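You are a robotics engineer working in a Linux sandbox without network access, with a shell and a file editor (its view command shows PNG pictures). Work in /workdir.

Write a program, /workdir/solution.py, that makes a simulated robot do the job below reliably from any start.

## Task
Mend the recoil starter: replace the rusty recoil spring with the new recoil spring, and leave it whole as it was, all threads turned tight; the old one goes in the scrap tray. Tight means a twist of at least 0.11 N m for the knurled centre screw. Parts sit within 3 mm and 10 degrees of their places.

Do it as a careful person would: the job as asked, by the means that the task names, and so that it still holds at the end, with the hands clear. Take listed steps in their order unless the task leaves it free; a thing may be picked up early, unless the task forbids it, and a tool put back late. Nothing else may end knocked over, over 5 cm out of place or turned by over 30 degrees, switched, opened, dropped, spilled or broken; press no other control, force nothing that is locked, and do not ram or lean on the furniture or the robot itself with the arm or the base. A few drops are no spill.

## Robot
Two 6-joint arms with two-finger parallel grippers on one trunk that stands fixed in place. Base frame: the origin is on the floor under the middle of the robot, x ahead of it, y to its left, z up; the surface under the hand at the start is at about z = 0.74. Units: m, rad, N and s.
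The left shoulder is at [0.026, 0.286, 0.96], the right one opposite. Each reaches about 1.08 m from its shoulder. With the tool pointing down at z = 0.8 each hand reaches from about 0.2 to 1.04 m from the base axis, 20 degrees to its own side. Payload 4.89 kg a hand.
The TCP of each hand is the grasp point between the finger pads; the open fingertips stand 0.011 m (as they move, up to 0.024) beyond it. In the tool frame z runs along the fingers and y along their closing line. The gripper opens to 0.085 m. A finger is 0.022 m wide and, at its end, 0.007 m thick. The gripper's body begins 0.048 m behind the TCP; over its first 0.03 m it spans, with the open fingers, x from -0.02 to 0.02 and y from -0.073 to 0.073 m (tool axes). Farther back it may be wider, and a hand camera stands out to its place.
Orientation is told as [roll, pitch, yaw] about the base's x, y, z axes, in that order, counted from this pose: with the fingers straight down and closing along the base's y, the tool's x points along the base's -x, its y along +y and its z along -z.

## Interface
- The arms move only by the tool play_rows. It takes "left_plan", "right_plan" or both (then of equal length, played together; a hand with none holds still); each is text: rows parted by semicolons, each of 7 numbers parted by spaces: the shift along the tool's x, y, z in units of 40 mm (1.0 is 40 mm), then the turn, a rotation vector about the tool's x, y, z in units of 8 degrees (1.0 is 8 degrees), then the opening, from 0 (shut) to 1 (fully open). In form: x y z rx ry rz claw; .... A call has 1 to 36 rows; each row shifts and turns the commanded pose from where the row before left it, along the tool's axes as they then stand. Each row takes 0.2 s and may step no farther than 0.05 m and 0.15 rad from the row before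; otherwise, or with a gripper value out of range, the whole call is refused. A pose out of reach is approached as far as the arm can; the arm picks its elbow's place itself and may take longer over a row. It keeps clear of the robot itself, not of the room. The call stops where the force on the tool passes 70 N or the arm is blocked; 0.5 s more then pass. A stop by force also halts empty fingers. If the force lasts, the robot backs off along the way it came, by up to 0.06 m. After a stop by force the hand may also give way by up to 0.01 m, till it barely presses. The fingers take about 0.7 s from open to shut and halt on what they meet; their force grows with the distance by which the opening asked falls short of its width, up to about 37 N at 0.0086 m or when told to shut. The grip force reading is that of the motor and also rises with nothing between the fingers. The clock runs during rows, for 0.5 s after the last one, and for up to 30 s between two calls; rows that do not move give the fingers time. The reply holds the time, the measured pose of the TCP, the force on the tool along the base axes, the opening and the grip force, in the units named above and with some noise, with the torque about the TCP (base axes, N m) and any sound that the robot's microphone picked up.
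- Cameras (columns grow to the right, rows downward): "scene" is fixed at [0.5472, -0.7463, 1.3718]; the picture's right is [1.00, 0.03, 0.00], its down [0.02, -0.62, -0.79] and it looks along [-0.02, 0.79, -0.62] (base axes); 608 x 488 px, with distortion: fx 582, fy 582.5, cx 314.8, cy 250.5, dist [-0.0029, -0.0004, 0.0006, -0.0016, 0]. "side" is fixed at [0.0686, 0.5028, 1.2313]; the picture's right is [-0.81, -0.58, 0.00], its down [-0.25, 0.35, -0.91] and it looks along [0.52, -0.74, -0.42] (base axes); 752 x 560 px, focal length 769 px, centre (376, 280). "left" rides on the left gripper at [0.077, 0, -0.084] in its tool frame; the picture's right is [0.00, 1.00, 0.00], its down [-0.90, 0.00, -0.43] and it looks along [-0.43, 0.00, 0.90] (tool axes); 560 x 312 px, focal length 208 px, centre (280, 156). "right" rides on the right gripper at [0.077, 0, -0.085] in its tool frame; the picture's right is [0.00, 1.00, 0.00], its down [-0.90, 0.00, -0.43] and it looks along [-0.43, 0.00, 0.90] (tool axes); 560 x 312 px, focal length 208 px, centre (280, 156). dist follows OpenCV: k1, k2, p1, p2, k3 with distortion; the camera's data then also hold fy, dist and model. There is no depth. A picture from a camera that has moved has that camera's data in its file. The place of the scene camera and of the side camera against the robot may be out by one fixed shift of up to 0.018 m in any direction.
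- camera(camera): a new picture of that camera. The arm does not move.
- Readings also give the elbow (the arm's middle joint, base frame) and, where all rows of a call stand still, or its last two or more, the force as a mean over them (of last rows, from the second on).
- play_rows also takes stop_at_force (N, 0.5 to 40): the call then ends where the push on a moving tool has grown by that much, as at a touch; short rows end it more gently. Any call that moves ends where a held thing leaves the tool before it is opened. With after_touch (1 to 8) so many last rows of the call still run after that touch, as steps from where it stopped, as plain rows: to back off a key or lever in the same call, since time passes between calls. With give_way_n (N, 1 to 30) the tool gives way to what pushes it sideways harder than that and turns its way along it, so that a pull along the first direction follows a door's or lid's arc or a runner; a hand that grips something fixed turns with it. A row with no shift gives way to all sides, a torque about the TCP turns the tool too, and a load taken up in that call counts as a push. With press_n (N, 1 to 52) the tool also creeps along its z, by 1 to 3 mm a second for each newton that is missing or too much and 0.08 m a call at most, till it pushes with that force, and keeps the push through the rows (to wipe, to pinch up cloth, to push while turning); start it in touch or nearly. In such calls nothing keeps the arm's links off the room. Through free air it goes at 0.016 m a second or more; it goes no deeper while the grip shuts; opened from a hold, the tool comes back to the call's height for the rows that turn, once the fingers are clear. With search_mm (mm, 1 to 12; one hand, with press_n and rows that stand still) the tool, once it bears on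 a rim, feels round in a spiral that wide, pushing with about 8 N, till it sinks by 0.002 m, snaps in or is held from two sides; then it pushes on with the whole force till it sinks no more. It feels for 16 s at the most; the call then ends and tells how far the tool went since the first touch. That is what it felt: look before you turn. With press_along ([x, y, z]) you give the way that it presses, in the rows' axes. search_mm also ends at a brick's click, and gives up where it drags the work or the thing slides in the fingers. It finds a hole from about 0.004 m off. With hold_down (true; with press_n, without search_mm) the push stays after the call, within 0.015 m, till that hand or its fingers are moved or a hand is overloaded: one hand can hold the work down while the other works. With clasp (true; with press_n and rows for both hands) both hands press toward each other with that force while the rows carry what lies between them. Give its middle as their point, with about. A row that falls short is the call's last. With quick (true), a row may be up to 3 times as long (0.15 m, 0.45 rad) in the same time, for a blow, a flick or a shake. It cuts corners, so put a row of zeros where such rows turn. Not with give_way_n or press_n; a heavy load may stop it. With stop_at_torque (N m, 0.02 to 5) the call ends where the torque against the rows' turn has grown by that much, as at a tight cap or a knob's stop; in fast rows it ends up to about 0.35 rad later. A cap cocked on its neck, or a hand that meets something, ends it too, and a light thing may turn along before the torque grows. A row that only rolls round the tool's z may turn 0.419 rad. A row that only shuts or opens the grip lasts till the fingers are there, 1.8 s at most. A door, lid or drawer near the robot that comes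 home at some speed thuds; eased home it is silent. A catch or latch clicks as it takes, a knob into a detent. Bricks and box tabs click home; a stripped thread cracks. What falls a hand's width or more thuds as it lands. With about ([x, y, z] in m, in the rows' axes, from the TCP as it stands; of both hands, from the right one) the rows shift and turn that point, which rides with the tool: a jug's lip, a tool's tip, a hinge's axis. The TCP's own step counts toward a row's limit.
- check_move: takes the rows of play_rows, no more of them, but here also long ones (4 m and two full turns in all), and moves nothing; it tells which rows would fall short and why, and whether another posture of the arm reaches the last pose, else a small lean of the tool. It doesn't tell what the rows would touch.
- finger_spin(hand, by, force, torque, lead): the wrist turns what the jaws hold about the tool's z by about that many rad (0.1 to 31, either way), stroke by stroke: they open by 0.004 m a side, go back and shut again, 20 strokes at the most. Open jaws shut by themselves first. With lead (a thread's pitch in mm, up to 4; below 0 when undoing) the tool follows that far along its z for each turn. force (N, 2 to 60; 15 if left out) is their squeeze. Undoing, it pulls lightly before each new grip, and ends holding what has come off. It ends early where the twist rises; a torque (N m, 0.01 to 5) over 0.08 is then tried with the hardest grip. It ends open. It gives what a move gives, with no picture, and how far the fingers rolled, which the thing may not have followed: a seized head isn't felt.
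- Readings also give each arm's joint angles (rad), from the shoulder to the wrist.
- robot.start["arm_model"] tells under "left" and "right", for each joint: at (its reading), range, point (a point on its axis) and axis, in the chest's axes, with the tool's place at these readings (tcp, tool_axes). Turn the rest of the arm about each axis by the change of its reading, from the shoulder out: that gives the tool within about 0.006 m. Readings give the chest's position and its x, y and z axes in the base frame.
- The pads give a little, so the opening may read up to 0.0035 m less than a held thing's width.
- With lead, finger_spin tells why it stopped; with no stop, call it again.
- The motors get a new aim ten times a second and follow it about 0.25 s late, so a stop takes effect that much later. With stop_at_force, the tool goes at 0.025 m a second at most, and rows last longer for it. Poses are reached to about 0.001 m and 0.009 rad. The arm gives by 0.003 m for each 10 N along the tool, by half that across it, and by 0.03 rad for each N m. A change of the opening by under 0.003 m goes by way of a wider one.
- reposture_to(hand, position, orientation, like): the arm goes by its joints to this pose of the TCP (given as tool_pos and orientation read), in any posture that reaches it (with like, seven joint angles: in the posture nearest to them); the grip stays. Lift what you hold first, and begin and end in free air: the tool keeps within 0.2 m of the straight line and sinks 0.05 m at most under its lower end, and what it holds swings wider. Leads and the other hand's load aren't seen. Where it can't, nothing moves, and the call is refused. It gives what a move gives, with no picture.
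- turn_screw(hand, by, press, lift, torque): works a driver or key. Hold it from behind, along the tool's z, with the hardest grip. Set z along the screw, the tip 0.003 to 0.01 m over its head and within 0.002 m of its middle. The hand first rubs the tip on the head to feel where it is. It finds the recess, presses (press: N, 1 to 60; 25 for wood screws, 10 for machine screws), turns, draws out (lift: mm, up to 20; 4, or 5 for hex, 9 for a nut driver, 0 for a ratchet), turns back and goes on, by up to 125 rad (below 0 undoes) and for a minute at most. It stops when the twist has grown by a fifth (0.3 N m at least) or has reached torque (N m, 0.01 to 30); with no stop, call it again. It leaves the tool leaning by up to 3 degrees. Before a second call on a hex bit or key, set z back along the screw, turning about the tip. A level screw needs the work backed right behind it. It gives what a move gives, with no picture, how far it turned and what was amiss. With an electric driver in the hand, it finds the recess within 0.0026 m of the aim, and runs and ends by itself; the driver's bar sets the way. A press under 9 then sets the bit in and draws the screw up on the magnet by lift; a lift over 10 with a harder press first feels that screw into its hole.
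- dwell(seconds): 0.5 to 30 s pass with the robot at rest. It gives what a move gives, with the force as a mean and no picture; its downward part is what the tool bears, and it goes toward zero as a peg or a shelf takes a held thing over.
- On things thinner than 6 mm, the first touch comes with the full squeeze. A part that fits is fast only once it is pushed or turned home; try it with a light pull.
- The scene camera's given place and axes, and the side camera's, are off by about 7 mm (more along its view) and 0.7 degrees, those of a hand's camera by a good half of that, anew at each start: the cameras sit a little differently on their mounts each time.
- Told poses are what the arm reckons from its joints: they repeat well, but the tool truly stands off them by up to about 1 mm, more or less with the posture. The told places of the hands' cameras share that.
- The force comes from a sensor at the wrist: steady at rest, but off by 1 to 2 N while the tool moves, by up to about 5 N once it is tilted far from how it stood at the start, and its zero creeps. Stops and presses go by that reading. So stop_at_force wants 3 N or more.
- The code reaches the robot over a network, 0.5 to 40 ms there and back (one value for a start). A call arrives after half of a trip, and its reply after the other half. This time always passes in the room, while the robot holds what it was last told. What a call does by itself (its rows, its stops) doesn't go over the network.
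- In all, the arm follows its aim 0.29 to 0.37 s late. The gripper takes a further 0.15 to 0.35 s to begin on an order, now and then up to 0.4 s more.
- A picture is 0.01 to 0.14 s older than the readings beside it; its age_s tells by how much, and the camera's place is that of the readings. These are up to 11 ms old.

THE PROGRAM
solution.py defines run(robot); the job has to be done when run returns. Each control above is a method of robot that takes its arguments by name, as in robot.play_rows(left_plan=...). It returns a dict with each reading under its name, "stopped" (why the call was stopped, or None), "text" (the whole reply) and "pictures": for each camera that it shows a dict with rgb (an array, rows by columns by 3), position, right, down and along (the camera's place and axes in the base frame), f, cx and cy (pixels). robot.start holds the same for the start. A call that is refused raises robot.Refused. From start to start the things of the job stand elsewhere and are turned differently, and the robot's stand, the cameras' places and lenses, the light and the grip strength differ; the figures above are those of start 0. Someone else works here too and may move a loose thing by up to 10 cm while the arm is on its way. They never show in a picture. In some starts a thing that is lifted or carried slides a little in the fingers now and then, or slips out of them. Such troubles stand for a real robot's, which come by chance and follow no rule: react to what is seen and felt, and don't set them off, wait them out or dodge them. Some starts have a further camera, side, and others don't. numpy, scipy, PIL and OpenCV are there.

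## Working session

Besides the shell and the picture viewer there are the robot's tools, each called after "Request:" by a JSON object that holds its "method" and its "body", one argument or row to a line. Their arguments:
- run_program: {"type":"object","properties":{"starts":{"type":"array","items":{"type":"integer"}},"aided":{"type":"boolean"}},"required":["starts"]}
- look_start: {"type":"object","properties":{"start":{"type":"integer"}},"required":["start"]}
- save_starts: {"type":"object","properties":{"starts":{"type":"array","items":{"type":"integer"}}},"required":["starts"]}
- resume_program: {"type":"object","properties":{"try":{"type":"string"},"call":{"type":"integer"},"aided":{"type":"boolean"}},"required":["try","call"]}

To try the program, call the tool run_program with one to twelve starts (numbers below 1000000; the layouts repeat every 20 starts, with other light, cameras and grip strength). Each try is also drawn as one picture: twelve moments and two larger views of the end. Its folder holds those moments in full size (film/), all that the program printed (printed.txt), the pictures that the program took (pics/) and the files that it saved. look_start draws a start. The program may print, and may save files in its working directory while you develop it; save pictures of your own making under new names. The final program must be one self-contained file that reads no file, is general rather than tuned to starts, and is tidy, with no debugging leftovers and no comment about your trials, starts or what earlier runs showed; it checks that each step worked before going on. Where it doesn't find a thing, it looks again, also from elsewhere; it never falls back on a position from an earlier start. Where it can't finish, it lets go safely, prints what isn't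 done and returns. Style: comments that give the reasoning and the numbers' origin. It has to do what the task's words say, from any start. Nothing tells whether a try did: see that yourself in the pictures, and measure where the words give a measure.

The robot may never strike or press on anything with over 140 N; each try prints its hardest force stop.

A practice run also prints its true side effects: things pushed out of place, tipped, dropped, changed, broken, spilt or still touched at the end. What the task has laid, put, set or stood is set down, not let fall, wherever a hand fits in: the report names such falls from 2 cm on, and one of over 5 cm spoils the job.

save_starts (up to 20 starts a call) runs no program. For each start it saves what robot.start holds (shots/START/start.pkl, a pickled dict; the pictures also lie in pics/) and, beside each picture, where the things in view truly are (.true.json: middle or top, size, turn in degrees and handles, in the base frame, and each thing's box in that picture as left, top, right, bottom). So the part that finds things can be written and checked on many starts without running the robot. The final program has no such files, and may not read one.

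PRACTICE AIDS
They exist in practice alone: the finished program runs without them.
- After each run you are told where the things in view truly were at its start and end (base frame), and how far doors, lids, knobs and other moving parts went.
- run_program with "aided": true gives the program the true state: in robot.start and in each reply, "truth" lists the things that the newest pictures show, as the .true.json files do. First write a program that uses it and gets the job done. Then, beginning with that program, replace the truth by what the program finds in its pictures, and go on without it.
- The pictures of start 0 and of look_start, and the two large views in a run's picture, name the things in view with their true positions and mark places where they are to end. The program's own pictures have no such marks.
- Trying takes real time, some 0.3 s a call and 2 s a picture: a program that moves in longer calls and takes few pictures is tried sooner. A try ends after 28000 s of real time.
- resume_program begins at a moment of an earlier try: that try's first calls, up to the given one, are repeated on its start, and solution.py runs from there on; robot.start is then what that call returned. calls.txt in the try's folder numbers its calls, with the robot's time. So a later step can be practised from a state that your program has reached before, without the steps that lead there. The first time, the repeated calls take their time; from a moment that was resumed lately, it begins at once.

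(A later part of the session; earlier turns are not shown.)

```bash
cd /workdir && ls && cat main.py
```

```text
__pycache__
aided1.py
aided2.py
dev
geo.py
lib0.py
m.png
m2.png
main.py
mk.sh
mont.py
pics
pk.py
runs
shots
solution.py
start0
stat1.py
summ.py
v0.py
"""Mend a recoil starter: swap its rusty recoil spring for the new one.

Everything in the starter is stacked on one upright post: spring, rope reel (with the
pawls and the friction coil riding on it), cam plate, knurled screw. One arm takes the
stack apart and builds it again, guided by its own hand camera and by touch.

Units are m, rad and N. The sizes and heights of the parts were measured on the starter
itself, by fitting their outlines in pictures from several sides. A part's place is the
middle of its underside (for the screw: of its head).
"""
import math
from collections import namedtuple

import cv2
import numpy as np

BENCH_Z = 0.74
PLATE_Z = 0.7475        # the starter's green base plate
PLATE_HALF = 0.082
POST_TOP = 0.821
SOCKET_TOP = 0.762      # the socket of the wooden screw stand
TRAY_FLOOR = 0.7435
THREAD = 0.006          # how far the screw rises before it comes off
PITCH_MM = 1.0
SHANK = 0.012

LOW_Z = 0.88            # fingertips pass 12 mm over the loosened screw
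HIGH_Z = 1.12           # the hand passes over the leaflet, whose top is at 1.005
REACH = 0.88            # from the arm's first axis, tool down; the arm is straight at 0.92
TOUCH = 5               # well over the force sensor's 1 to 2 N of error in motion
TIGHT = 0.16            # N m: the 0.11 asked for, plus twice the sensor's noise

DOWN = np.diag([-1.0, 1.0, -1.0])   # the tool's axes at orientation [0, 0, 0]
UP = np.array([0.0, 0.0, 1.0])

# The hand camera's nominal seat in the tool frame; calibrate() finds the true one.
CAMERA_PLACE = np.array([0.077, 0.0, -0.0845])
CAMERA_AXES = np.array([[0, 1, 0], [-0.9022, 0, -0.4314], [-0.4314, 0, 0.9022]])


class Setback(Exception):
    """A step went wrong in a way that a fresh attempt can mend."""


class GiveUp(Exception):
    """The job cannot be finished."""


# ---------------------------------------------------------------- geometry

def turn(vector):
    return cv2.Rodrigues(np.array(vector, float))[0]


def turn_vector(matrix):
    return cv2.Rodrigues(matrix)[0].ravel()


def about_z(angle):
    return turn(angle * UP)


def point(xy, z):
    return np.array([xy[0], xy[1], z], float)


def apart(a, b):
    """Distance seen from above."""
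    return math.hypot(a[0] - b[0], a[1] - b[1])


def wrap(angle, period=2 * math.pi):
    return (angle + period / 2) % period - period / 2


def axes_of(pose):
    """A pose is x, y, z, the tilts about the base's x and y, and the yaw."""
    return turn([pose[3], pose[4], 0]) @ about_z(pose[5])


def pose_of(place, axes):
    tilt = np.cross(UP, axes[:, 2])
    tilt *= math.acos(np.clip(axes[2, 2], -1, 1)) / max(np.linalg.norm(tilt), 1e-9)
    rest = turn(tilt).T @ axes
    return np.array([*place, *tilt[:2], math.atan2(rest[1, 0], rest[0, 0])])


def tip_reach(width):
    """How far the fingertips stand beyond the TCP: they swing on links 57 mm long."""
    sine = width / 0.1143 - 0.094
    return 0.011 + 0.05715 * (math.sqrt(1 - sine ** 2) - 0.759)


# ---------------------------------------------------------------- what things look like

# Each picture is scaled so that the bench has this colour, which takes out exposure and cast.
WOOD = np.array([170.0, 135.0, 103.0])

# Tests on r = log(red / green), y = log(green / blue) and v = log(green / the bench's green).
# The limits lie midway between the values measured on each thing and on its surroundings.
COLOURS = {
    "wood": lambda r, y, v: (abs(r - 0.23) < 0.07) & (abs(y - 0.28) < 0.11) & (abs(v) < 0.6),
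    "pine": lambda r, y, v: (abs(r - 0.16) < 0.045) & (abs(y - 0.33) < 0.07) & (v > -0.1),
    "green": lambda r, y, v: (r < -0.04) & (y > 0.04),
    "red": lambda r, y, v: (r > 0.33) & (y < 0.17),
    "rust": lambda r, y, v: (r > 0.33) & (abs(y - 0.31) < 0.16),
    "blue": lambda r, y, v: r + y < -0.15,
    "yellow": lambda r, y, v: y - 0.6 * r > 0.33,
    "cream": lambda r, y, v: (abs(r) < 0.12) & (y < 0.25) & (v > 0.2),
    "grey": lambda r, y, v: (abs(r) < 0.11) & (abs(y) < 0.11) & (v < 0.3),
}

# Points of an outline in the thing's own frame, with their outward directions. The colour
# weights give more inside than outside. Where a wall of the same colour faces the camera,
# the edge that shows is the wall's foot, lower by depth.
Outline = namedtuple("Outline", "points outward weights depth")


def edge(points, outward, weights, depth):
    return Outline(points, outward, np.tile(weights, (len(points), 1)), np.full(len(points), depth))


def circle(radius, z, weights, depth=0.0, count=48, centre=(0, 0)):
    angles = np.linspace(0, 2 * math.pi, count, endpoint=False)
    outward = np.c_[np.cos(angles), np.sin(angles), np.zeros(count)]
    return edge(point(centre, z) + radius * outward, outward, weights, depth)


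def rectangle(half_x, half_y, z, weights, depth=0.0, straight=0.9):
    along, one = np.linspace(-straight, straight, 20), np.ones(20)
    points = np.c_[half_x * np.r_[one, -one, along, along], half_y * np.r_[along, along, one, -one], np.full(80, z)]
    return edge(points, np.repeat([[1, 0, 0], [-1, 0, 0], [0, 1, 0], [0, -1, 0]], 20, 0), weights, depth)


class Thing:
    """rings: (colour, inner radius, outer radius, share) as seen from above at the height face.
    At least that share of the ring has the colour; a share below zero asks for other colours.
    period: the turn after which the outline repeats, or 0 for a round one."""

    def __init__(self, name, face, rings, edges, period=0.0, support=0.6):
        self.name, self.face, self.rings, self.period, self.support = name, face, rings, period, support
        self.outline = Outline(*map(np.concatenate, zip(*edges)))


class Part(Thing):
    """A part of the stack. seat: its height in the starter. width: its size where it is gripped.
    grip: the height of the TCP over it then, with the fingertips 2 mm or more clear of what is below."""

    def __init__(self, name, seat, width, grip, radius, **looks):
        super().__init__(name, **looks)
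        self.seat, self.width, self.grip, self.radius = seat, width, grip, radius
        self.opening = width + 0.014


STARTER = Thing(
    "starter", 0.035, period=math.pi / 2,
    rings=[("cream", 0.034, 0.046, 0.4), ("red", 0.052, 0.072, 0.15), ("green", 0.072, 0.085, 0.4)],
    edges=[rectangle(PLATE_HALF, PLATE_HALF, PLATE_Z - BENCH_Z, (-1, 1, 0), 0.005),
           circle(0.062, 0.042, (1, -1, 0), 0.034),                     # the housing's rim
           circle(0.0523, 0.041, (0, 1, 0)),                            # the reel
           circle(0.027, 0.071, (-2, 0, 1), 0.002, count=32)])          # the cam plate
STAND = Thing(
    "screw stand", 0.0085, period=math.pi / 2,
    rings=[("pine", 0.013, 0.026, 0.5), ("pine", 0.045, 0.055, -0.6)],
    edges=[rectangle(0.03, 0.03, 0.0085, (0, 1, 0)), circle(0.0034, SOCKET_TOP - BENCH_Z, (-1, 0, 0), count=12)]
    + [circle(0.0033, 0.01, (-1, 0, 0), count=10, centre=(x, y)) for x in (-0.023, 0.023) for y in (-0.023, 0.023)])
TRAY = Thing(
    "scrap tray", 0.02, period=math.pi,
    rings=[("grey", 0.03, 0.055, 0.7), ("grey", 0.105, 0.115, -0.55)],
    edges=[rectangle(0.075, 0.06, 0.028, (-1, 0, 1), 0.022, straight=0.75)])
NEW_SPRING = Part(
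    "new spring", seat=0.754, width=0.052, grip=0.0255, radius=0.026, face=0.013,
    rings=[("blue", 0.012, 0.021, 0.5), ("blue", 0.03, 0.04, -0.8)],
    edges=[circle(0.0234, 0.0133, (-1, 0, 0.3)), circle(0.0094, 0.0133, (1, 0, -0.3), count=24)])
OLD_SPRING = Part(
    "rusty spring", seat=0.754, width=0.052, grip=0.0255, radius=0.026, face=0.011, support=0.25,
    rings=[("rust", 0.012, 0.025, 0.5), ("rust", 0.033, 0.04, -0.7)],
    edges=[circle(0.0262, 0.0125, (0.6, 0.6, -1.8), 0.012), circle(0.019, 0.0125, (-1, 0, 0), count=24)])
REEL = Part(
    "rope reel", seat=0.767, width=0.056, grip=0.039, radius=0.052, face=0.014,
    rings=[("cream", 0.036, 0.049, 0.6), ("yellow", 0.0, 0.035, 0.06), ("cream", 0.058, 0.068, -0.6)],
    edges=[circle(0.0523, 0.014, (0, 0.5, 0.5), count=72)])
CAM_PLATE = Part(
    "cam plate", seat=0.809, width=0.026, grip=0.029, radius=0.027, face=0.003,
    rings=[("grey", 0.013, 0.024, 0.7), ("grey", 0.032, 0.04, -0.6)],
    edges=[circle(0.0268, 0.0026, (-1.6, 0, 1), 0.0016)])
SCREW = Part(
    "centre screw", seat=0.822, width=0.024, grip=0.0255, radius=0.012, face=0.01,
    rings=[("yellow", 0.0, 0.01, 0.6), ("yellow", 0.02, 0.027, -0.75)],
    edges=[circle(0.0114, 0.0137, (0.5, 0.3, -1.3), 0.0134)])


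# ---------------------------------------------------------------- seeing

class View:
    """A picture from the hand camera. The camera is placed from the tool's own reading,
    so that what is seen and where the hand goes share one frame. mount is the turn and
    the shift of the camera off its nominal seat."""

    def __init__(self, picture, tcp, axes, width, mount):
        rgb = cv2.GaussianBlur(picture["rgb"].astype(np.float32), (0, 0), 0.6) + 4
        r, y = (np.log(rgb[..., i] / rgb[..., i + 1]) for i in (0, 1))
        bench = rgb[(abs(r - 0.28) < 0.16) & (abs(y - 0.3) < 0.18)]
        self.rgb = (rgb * (WOOD / np.median(bench, axis=0) if len(bench) else 1)).astype(np.float32)
        self.origin, self.frame = tcp + axes @ CAMERA_PLACE, CAMERA_AXES @ axes.T
        self.focal, self.middle = picture["f"], np.array([picture["cx"], picture["cy"]]) - 0.5
        self.mount = mount
        self.clear = self.past_fingers(tcp, axes, width)

    def pixels(self, points, mount=None):
        mount = self.mount if mount is None else mount
        ahead = ((points - self.origin) @ self.frame.T - mount[3:]) @ turn(mount[:3])
        return ahead[..., :2] / np.maximum(ahead[..., 2:], 1e-3) * self.focal + self.middle

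    def past_fingers(self, tcp, axes, width):
        """The mask of the pixels that the gripper leaves free."""
        clear = np.zeros(self.rgb.shape[:2], np.uint8)
        clear[3:-25, 3:-3] = 1
        tip = tip_reach(width)
        finger = np.array([[0.013, -0.001, tip + 0.002], [0.013, 0.01, tip + 0.002], [0.015, 0.014, tip - 0.035],
                           [0.019, 0.04, tip - 0.045], [0.021, 0.065, -0.06], [0.02, -0.003, -0.06],
                           [-0.013, -0.002, tip - 0.04], [-0.013, -0.001, tip]]) + [0, width / 2, 0]
        for side in (-1, 1):
            corners = self.pixels(tcp + (finger * [1, side, 1]) @ axes.T)
            cv2.fillPoly(clear, [np.round(corners).astype(np.int32)], 0)
        return clear

    def hide(self, part, pose):
        """Leave out what a held part covers."""
        rim = circle(part.radius + 0.003, 0, (0, 0, 0)).points
        corners = self.pixels(pose[:3] + np.vstack([rim, rim + part.face * UP]) @ axes_of(pose).T)
        cv2.fillConvexPoly(self.clear, cv2.convexHull(np.round(corners).astype(np.int32)), 0)

    @staticmethod
    def sample(image, at):
        at = at.astype(np.float32)
        return cv2.remap(image, at[..., 0], at[..., 1], cv2.INTER_LINEAR)

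    def edges(self, at, normals, weights, reach):
        """Look across an outline for the steepest fall of its colour, to a part of a pixel."""
        steps = np.arange(-reach - 1, reach + 1.01, 0.25)
        profile = (self.sample(self.rgb, at[:, None] + normals[:, None] * steps[:, None]) * weights[:, None]).sum(-1)
        fall, steps = profile[:, :-6] - profile[:, 6:], steps[3:-3]
        best, most = fall.argmax(1), fall.max(1)
        share = np.clip(fall - 0.7 * most[:, None], 0, None) * (abs(steps - steps[best, None]) < 1.6)
        found = at + normals * ((share * steps).sum(1) / np.maximum(share.sum(1), 1e-9))[:, None]
        seen = self.sample(self.clear, found[None])[0] > 0
        return found, seen, seen & (most > 6) & (best > 0) & (best < len(steps) - 1)

    def snap(self, at, normals, weights, reach):
        """Shift a whole outline to where it matches the picture best."""
        shifts = np.mgrid[-reach:reach + 1:2, -reach:reach + 1:2].reshape(2, -1).T
        tried = at + shifts[:, None]
        fall = self.sample(self.rgb, tried - 2 * normals) - self.sample(self.rgb, tried + 2 * normals)
        match = np.tanh((fall * weights).sum(-1) / 40) * self.sample(self.clear, tried)
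        return tried[match.sum(1).argmax()]


class Plan:
    """A view redrawn as seen from straight above, true to scale at the height z."""

    def __init__(self, view, centre, half, z, cell=0.002):
        steps = np.arange(-half, half + cell / 2, cell)
        self.cell = cell
        self.xy = np.stack(np.meshgrid(centre[0] + steps, centre[1] + steps, indexing="ij"), -1)
        at = view.pixels(np.dstack([self.xy, np.full(self.xy.shape[:2], z)]))
        self.seen = view.sample(view.clear, at) > 0
        red, green, blue = np.moveaxis(np.log(np.maximum(view.sample(view.rgb, at), 1)), -1, 0)
        self.tones = red - green, green - blue, green - math.log(WOOD[1])

    def has(self, colour):
        return COLOURS[colour](*self.tones) & self.seen

    def distance(self, xy):
        return np.linalg.norm(self.xy - np.asarray(xy)[:2], axis=-1)

    def matches(self, rings, count=3):
        """The places that show this pattern of coloured rings, the best first."""
        score = np.ones(self.seen.shape)
        for colour, inner, outer, share in rings:
            steps = np.arange(-round(outer / self.cell), round(outer / self.cell) + 1) * self.cell
            radius = np.hypot(steps, steps[:, None])
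            ring = ((radius >= inner) & (radius <= outer)).astype(np.float32)
            wanted = self.has(colour) if share > 0 else self.seen & ~self.has(colour)
            hit, seen = (cv2.filter2D(mask.astype(np.float32), -1, ring / ring.sum(), borderType=cv2.BORDER_CONSTANT)
                         for mask in (wanted, self.seen))
            found = hit / np.maximum(seen, 0.55)
            score *= found * (found >= abs(share))
        for _ in range(count):
            if not score.any():
                return
            xy = self.xy.reshape(-1, 2)[score.argmax()]
            yield xy
            score[self.distance(xy) < 0.025] = 0


def outline_in(view, outline, pose):
    """The outline's points, outward and along directions, in the base frame."""
    axes = axes_of(pose)
    points, outward = pose[:3] + outline.points @ axes.T, outline.outward @ axes.T
    facing = np.clip(((view.origin - points) * outward).sum(1) / 0.002, 0, 1)
    return points - np.outer(facing * outline.depth, axes[:, 2]), outward, np.cross(axes[:, 2], outward)


def fit(views, thing, guess, spread, reaches=(5, 3, 2), snap=0, calibrate=False):
    """Move a thing's pose until its outline lies on the edges in the views.

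    spread tells how far each number of the guess may be out; 0 holds it. With calibrate the
    camera's mount is fitted too (it is off by some 5 mm and 0.01 rad) and stored in the views.
    Gives the pose and its support: the share of the outline in sight that is within a pixel of an edge.
< truncated lines 332-621 >
...eps aside, is the mount's error."""
        arm = self.arm
        views = [self.look_down(starter)]
        starter, _ = fit(views, STARTER, starter, [0.02, 0.02, 0, 0, 0, 0.1], snap=24)
        for yaw in (math.pi / 2, -math.pi / 2):
            arm.travel(point(starter, LOW_Z - 0.01), about_z(yaw) @ DOWN)
            views.append(arm.look())
        views.append(self.look_down((starter[:2] + 2 * stand[:2]) / 3))
        starter, support = fit(views, STARTER, starter, [0.02, 0.02, 0, 0, 0, 0.1], (8, 5, 3, 2, 2), 24, calibrate=True)
        stand = detect(self.look_down(stand), STAND, stand, 0.03)
        if support < 0.6 or stand is None:
            raise Setback("the close views do not bear out the view from high up")
        self.post, self.stand = starter[:2], stand[:2]

    def map_bench(self):
        view, spot = next(self.views_from_high(self.post - [0.1, 0]))
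        plan = Plan(view, spot, 0.5, BENCH_Z, cell=0.005)
        bare = cv2.medianBlur(plan.has("wood").astype(np.uint8), 3)     # knots in the wood are no obstacle
        self.bench = plan.xy, cv2.distanceTransform(np.pad(bare, 1), cv2.DIST_L2, 5)[1:-1, 1:-1] * plan.cell

    def bench_spot(self, part):
        """A spot near the starter with room for the open hand, on the robot's side of the tall leaflet."""
        if part not in self.spots:
            xy, room = self.bench
            beyond = (xy - self.post) @ self.post / np.linalg.norm(self.post)
            reach = np.linalg.norm(xy - self.arm.base, axis=-1)
            cost = np.linalg.norm(xy - self.post, axis=-1) + 2 * np.maximum(beyond + 0.03, 0)
            cost += 10 * np.maximum(0.1 - room, 0)
            cost[(room < part.radius + 0.02) | (reach < 0.3) | (reach > REACH)] = np.inf
            if np.isinf(cost.min()):
                raise GiveUp(f"there is no room on the bench for the {part.name}")
            self.spots[part] = xy.reshape(-1, 2)[cost.argmin()]
            np.minimum(room, np.linalg.norm(xy - self.spots[part], axis=-1) - part.radius, out=room)
        return self.spots[part]

    # ------------------------------------------------------------ holding things

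    def close_on(self, part, pose):
        self.arm.grip(0)
        axes = self.arm.axes
        self.held = part, axes.T @ (pose[:3] - self.arm.tcp), axes.T @ axes_of(pose)

    def holding(self):
        """The pads give by up to 3.5 mm. Fingers that have lost a part may shut on the post, 14 mm thick."""
        return self.held is not None and -0.004 < self.arm.width - self.held[0].width < 0.003

    def check_grip(self):
        if not self.holding():
            raise Setback(f"the {self.held[0].name} is not in the fingers")
        self.seen[self.held[0]] = self.held_pose()

    def held_pose(self):
        _, place, axes = self.held
        return pose_of(self.arm.tcp + self.arm.axes @ place, self.arm.axes @ axes)

    def hand_for(self, pose):
        """The pose of the tool that puts the held part at pose."""
        _, place, axes = self.held
        tool = axes_of(pose) @ axes.T
        return pose[:3] - tool @ place, tool

    def measure_held(self):
        """See how the part sits in the fingers now: it may have slid since it was gripped."""
        part, guess, view = self.held[0], self.held_pose(), self.arm.look()
        pose, support = fit([view], part, guess, [0.004, 0.004, 0.002, 0.06, 0.06, 0], snap=12)
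        if np.linalg.norm(pose[3:5] - guess[3:5]) < 0.05:   # within the error of the fit
            pose, support = fit([view], part, [*pose[:3], *guess[3:]], [0.004, 0.004, 0.002, 0, 0, 0])
        if support >= part.support:
            self.held = part, self.arm.axes.T @ (pose[:3] - self.arm.tcp), self.arm.axes.T @ axes_of(pose)
        view.hide(part, self.held_pose())
        return view

    def take(self, part):
        arm = self.arm
        arm.grip(part.opening)
        pose, view = self.locate(part)
        arm.grip(part.opening)
        if part is REEL:    # the fingers go on its hub, between the pawls
            yaw = pawl_yaw(view, pose)
        else:
            yaw = roomy_yaw(view, part, pose) if pose[2] == BENCH_Z else 0.0
        # Look again from just above: that is twice as exact, and shows whether it is still there.
        arm.move(point(pose, LOW_Z), about_z(yaw) @ DOWN)
        arm.settle(pose[:3] + (part.grip + 0.035) * UP, about_z(yaw) @ DOWN)
        view = arm.look()
        pose = detect(view, part, pose, 0.008, pose[2])
        if pose is None:
            raise Setback(f"the {part.name} is no longer where it was")
        if part is OLD_SPRING and apart(pose, self.post) < 0.006:
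            pose[:2] = self.post    # rust on red shows poorly, and the post holds it true
        pose[5] = yaw + wrap(pawl_yaw(view, pose) - yaw, math.pi) if part is REEL else yaw
        if part is REEL and self.reel_yaw is None:
            self.reel_yaw = pose[5]
        tcp, axes = pose[:3] + part.grip * UP, axes_of(pose) @ DOWN
        arm.settle(tcp + 0.02 * UP, axes)
        arm.move(tcp, axes, guard=TOUCH)
        if arm.tcp[2] > tcp[2] + 0.003:
            raise Setback(f"the fingers met something on their way down to the {part.name}")
        self.close_on(part, pose)
        self.check_grip()

    def lift(self):
        """Straight up, feeling for a snag, till the part passes 12 mm over the post."""
        rise = POST_TOP + 0.012 + SHANK * (self.held[0] is SCREW) - self.held_pose()[2]
        if rise > 0.002:
            stopped = self.arm.move_to_height(self.arm.aim[0][2] + rise, guard=3 * TOUCH)
            self.check_grip()
            if stopped:
                raise Setback(f"the {self.held[0].name} does not lift freely")

    def carry(self, xy, yaw=None, tilt=(0, 0)):
        """Bring the held part over xy, gently, as the pawls and the coil lie loose on the reel."""
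        self.lift()
        now = self.held_pose()
        self.arm.move(*self.hand_for(np.array([*xy[:2], now[2], *tilt, now[5] if yaw is None else yaw])), step=0.02)
        self.check_grip()
        return self.measure_held()

    def lower(self, z):
        """Down till the part bears on something. Gives how far above z that is."""
        self.arm.move_to_height(self.arm.tcp[2] - (self.held_pose()[2] - z) - 0.005, guard=TOUCH)
        self.check_grip()
        return self.held_pose()[2] - z

    def release(self):
        arm = self.arm
        arm.grip(self.held[0].opening)
        self.held = None
        arm.move(arm.tcp - 0.035 * arm.axes[:, 2], guard=2 * TOUCH)

    def expect(self, part, xy, z, within):
        if detect(self.arm.look(), part, xy, within, z) is None:
            raise Setback(f"the {part.name} does not show where it was put")

    def withdraw(self):
        """Open the fingers, which may have shut on the post, and rise clear of everything."""
        arm = self.arm
        if arm.claw == 0:
            arm.grip(max(arm.width + 0.014, 0.03))
        self.held = None
        if arm.tcp[2] < LOW_Z - 0.002 and arm.move_to_height(LOW_Z, guard=3 * TOUCH):
            raise GiveUp("the hand is caught")

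    def shift(self, part, put):
        """Take a part from wherever it is and put it away, afresh after each setback."""
        misses = 0
        for _ in range(8):
            try:
                if self.holding() and misses >= 2:  # the grip itself may be at fault
                    self.set_aside()
                if not self.holding():
                    misses = 0
                    self.withdraw()
                    self.take(part)
                return put(part)
            except Setback as setback:
                misses += 1
                print(f"Trying again: {setback}.")
        raise GiveUp(f"the {part.name} could not be put in its place")

    def set_aside(self):
        part = self.held[0]
        (self.into_stand if part is SCREW else self.onto_bench)(part)

    # ------------------------------------------------------------ putting things away

    def onto_bench(self, part):
        spot = self.bench_spot(part)
        self.carry(spot)
        if self.lower(BENCH_Z) > 0.006:
            del self.spots[part]
            raise Setback(f"something lies where the {part.name} was to go")
        self.release()
        self.expect(part, spot, BENCH_Z, 0.015)

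    def insert(self, part, xy, mouth, seat, yaw=None):
        """Lower a part over a post or into a hole, which it meets at the height mouth, and let go."""
        self.carry(xy, yaw)
        self.arm.settle(*self.hand_for(np.array([*xy, mouth + 0.004, 0, 0, self.held_pose()[5]])))
        for _ in range(4):
            if self.lower(seat) < 0.003:
                self.release()
                return self.expect(part, xy, seat, 0.003)
            self.arm.feel_for_hole()    # it bears on a rim, or on the step of the post
            self.check_grip()
        raise Setback(f"the {part.name} does not go home")

    def into_stand(self, part):
        self.insert(part, self.stand, SOCKET_TOP + SHANK, SOCKET_TOP, yaw=0)

    def onto_post(self, part):
        yaw = None
        if part is REEL:    # turned as it was; its two pawls make a half turn the same
            now = self.held_pose()[5]
            yaw = now + wrap(self.reel_yaw - now, math.pi)
        self.insert(part, self.post, POST_TOP, part.seat, yaw)

    def tray_approach(self):
        """The yaw and the least tilt at which the held spring reaches the tray's floor, with 15 mm in hand."""
        if apart(self.tray, self.arm.base) < REACH:
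            return 0.0, (0.0, 0.0)
        yaw = self.arm.bearing(self.tray)
        ahead, left, _ = about_z(yaw).T
        for lean in np.arange(0, 0.61, 0.05):
            pose = np.array([*(self.tray[:2] + 0.015 * ahead[:2]), TRAY_FLOOR, *(-lean * left[:2]), yaw])
            if self.arm.reaches(*self.hand_for(pose)):
                return yaw, pose[3:5]
        raise GiveUp("the scrap tray is out of reach")

    def into_tray(self, part):
        arm = self.arm
        self.lift()
        for _ in range(3):      # the tray is loose, so see that it is still under the hand
            yaw, tilt = self.tray_approach()
            tray = detect(self.carry(self.tray, yaw, tilt), TRAY, self.tray, 0.15)
            if tray is None:
                self.onto_bench(part)
                self.tray = self.seek(TRAY, self.tray)
                raise Setback("the scrap tray was not where it had been")
            moved, self.tray = apart(tray, self.tray), tray
            if moved < 0.008:
                break
        # A tilted spring touches with its low edge first.
        if self.lower(TRAY_FLOOR + part.radius * math.sin(np.linalg.norm(tilt))) > 0.008:
            raise Setback("the rusty spring met something above the tray's floor")
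        self.release()
        arm.move_to_height(LOW_Z + 0.03)
        view = arm.look()
        tray = detect(view, TRAY, self.tray, 0.15)
        self.tray = self.seek(TRAY, self.tray) if tray is None else tray
        if detect(view, part, self.tray, 0.05, TRAY_FLOOR) is None:
            raise Setback("the rusty spring does not show in the tray")

    # ------------------------------------------------------------ the screw's thread

    def straddle_screw(self, raised):
        """Set the open fingers square about the screw's head, raised so far off its seat.
        The wrist drifts while it spins, so this comes before each spell of turning."""
        self.arm.grip(SCREW.opening)
        pose = np.array([*self.post, SCREW.seat + np.clip(raised, 0, THREAD), 0, 0, 0])
        self.arm.move(point(self.post, self.arm.tcp[2]), DOWN)
        self.arm.settle(pose[:3] + SCREW.grip * UP, DOWN)
        return pose

    def unscrew(self):
        per_rad = PITCH_MM / 1000 / (2 * math.pi)
        self.look_down(self.post)
        turned = 0.0
        for _ in range(12):
            pose = self.straddle_screw(turned * per_rad)
            if turned * per_rad > THREAD:   # it should be free: a light pull tells
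                self.close_on(SCREW, pose)
                if not self.holding() or not self.arm.move_to_height(self.arm.tcp[2] + 0.005, guard=TOUCH):
                    return
                self.held = None
                self.straddle_screw(THREAD)
            # Past the thread's expected end go on by half turns, so that a free screw is not left rattling.
            turned += self.arm.spin(-float(np.clip(THREAD / per_rad + 3 - turned, 3, 31)), force=30, torque=0.5)
            if self.arm.claw == 0:          # it has come off, and is held
                pose = pose_of(self.arm.tcp - SCREW.grip * UP, self.arm.axes @ DOWN)
                return self.close_on(SCREW, pose)
        raise GiveUp("the centre screw does not come off")

    def bears_twist(self):
        """Twist the screw slowly and feel whether it stands firm at more than the torque asked for."""
        arm = self.arm
        self.close_on(SCREW, self.straddle_screw(0))
        self.check_grip()
        before = arm.read("torque")[2]
        stopped = arm.play(30 * [[0, 0, 0, 0, 0, 0.005 / math.radians(8)]], stop_at_torque=TIGHT)
        twist = abs(arm.read("torque")[2] - before)
        arm.aim = arm.tcp, arm.axes
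        self.held = None
        arm.grip(SCREW.opening)
        print(f"The screw bears a twist of {twist:.2f} N m.")
        return bool(stopped)

    def screw_home(self, part):
        arm = self.arm
        self.insert(part, self.post, POST_TOP + SHANK, part.seat + THREAD)
        raised = THREAD
        for _ in range(8):
            self.straddle_screw(raised)
            raised -= arm.spin(31, force=15, torque=TIGHT) * PITCH_MM / 1000 / (2 * math.pi)
            if "nothing" in (arm.reading["stopped"] or ""):
                raise Setback("the screw is not between the fingers")
            if arm.reading["stopped"] and raised < 0.0015 and self.bears_twist():
                arm.move_to_height(LOW_Z, guard=2 * TOUCH)
                return self.expect(part, self.post, part.seat, 0.002)
        raise GiveUp("the centre screw does not come tight")

    def finish(self):
        """Set down whatever is still held, and take the hand clear."""
        try:
            if self.holding():
                self.set_aside()
        except (Setback, GiveUp):
            if self.holding():
                self.arm.move_to_height(BENCH_Z + 0.02, guard=TOUCH)
        self.withdraw()
        self.arm.move_to_height(max(self.arm.tcp[2], 1.0))


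def run(robot):
    job = Job(robot)
    steps = job.steps()
    try:
        while steps:
            steps[0][1]()
            steps.pop(0)
        print("The starter is mended, and the rusty spring is in the scrap tray.")
    except (Setback, GiveUp, robot.Refused) as trouble:
        print(f"Stopped: {trouble}. Not done: {'; '.join(name for name, _ in steps)}.")
    try:
        job.finish()
    except (Setback, GiveUp, robot.Refused) as trouble:
        print(f"The hand could not be taken clear: {trouble}.")
```

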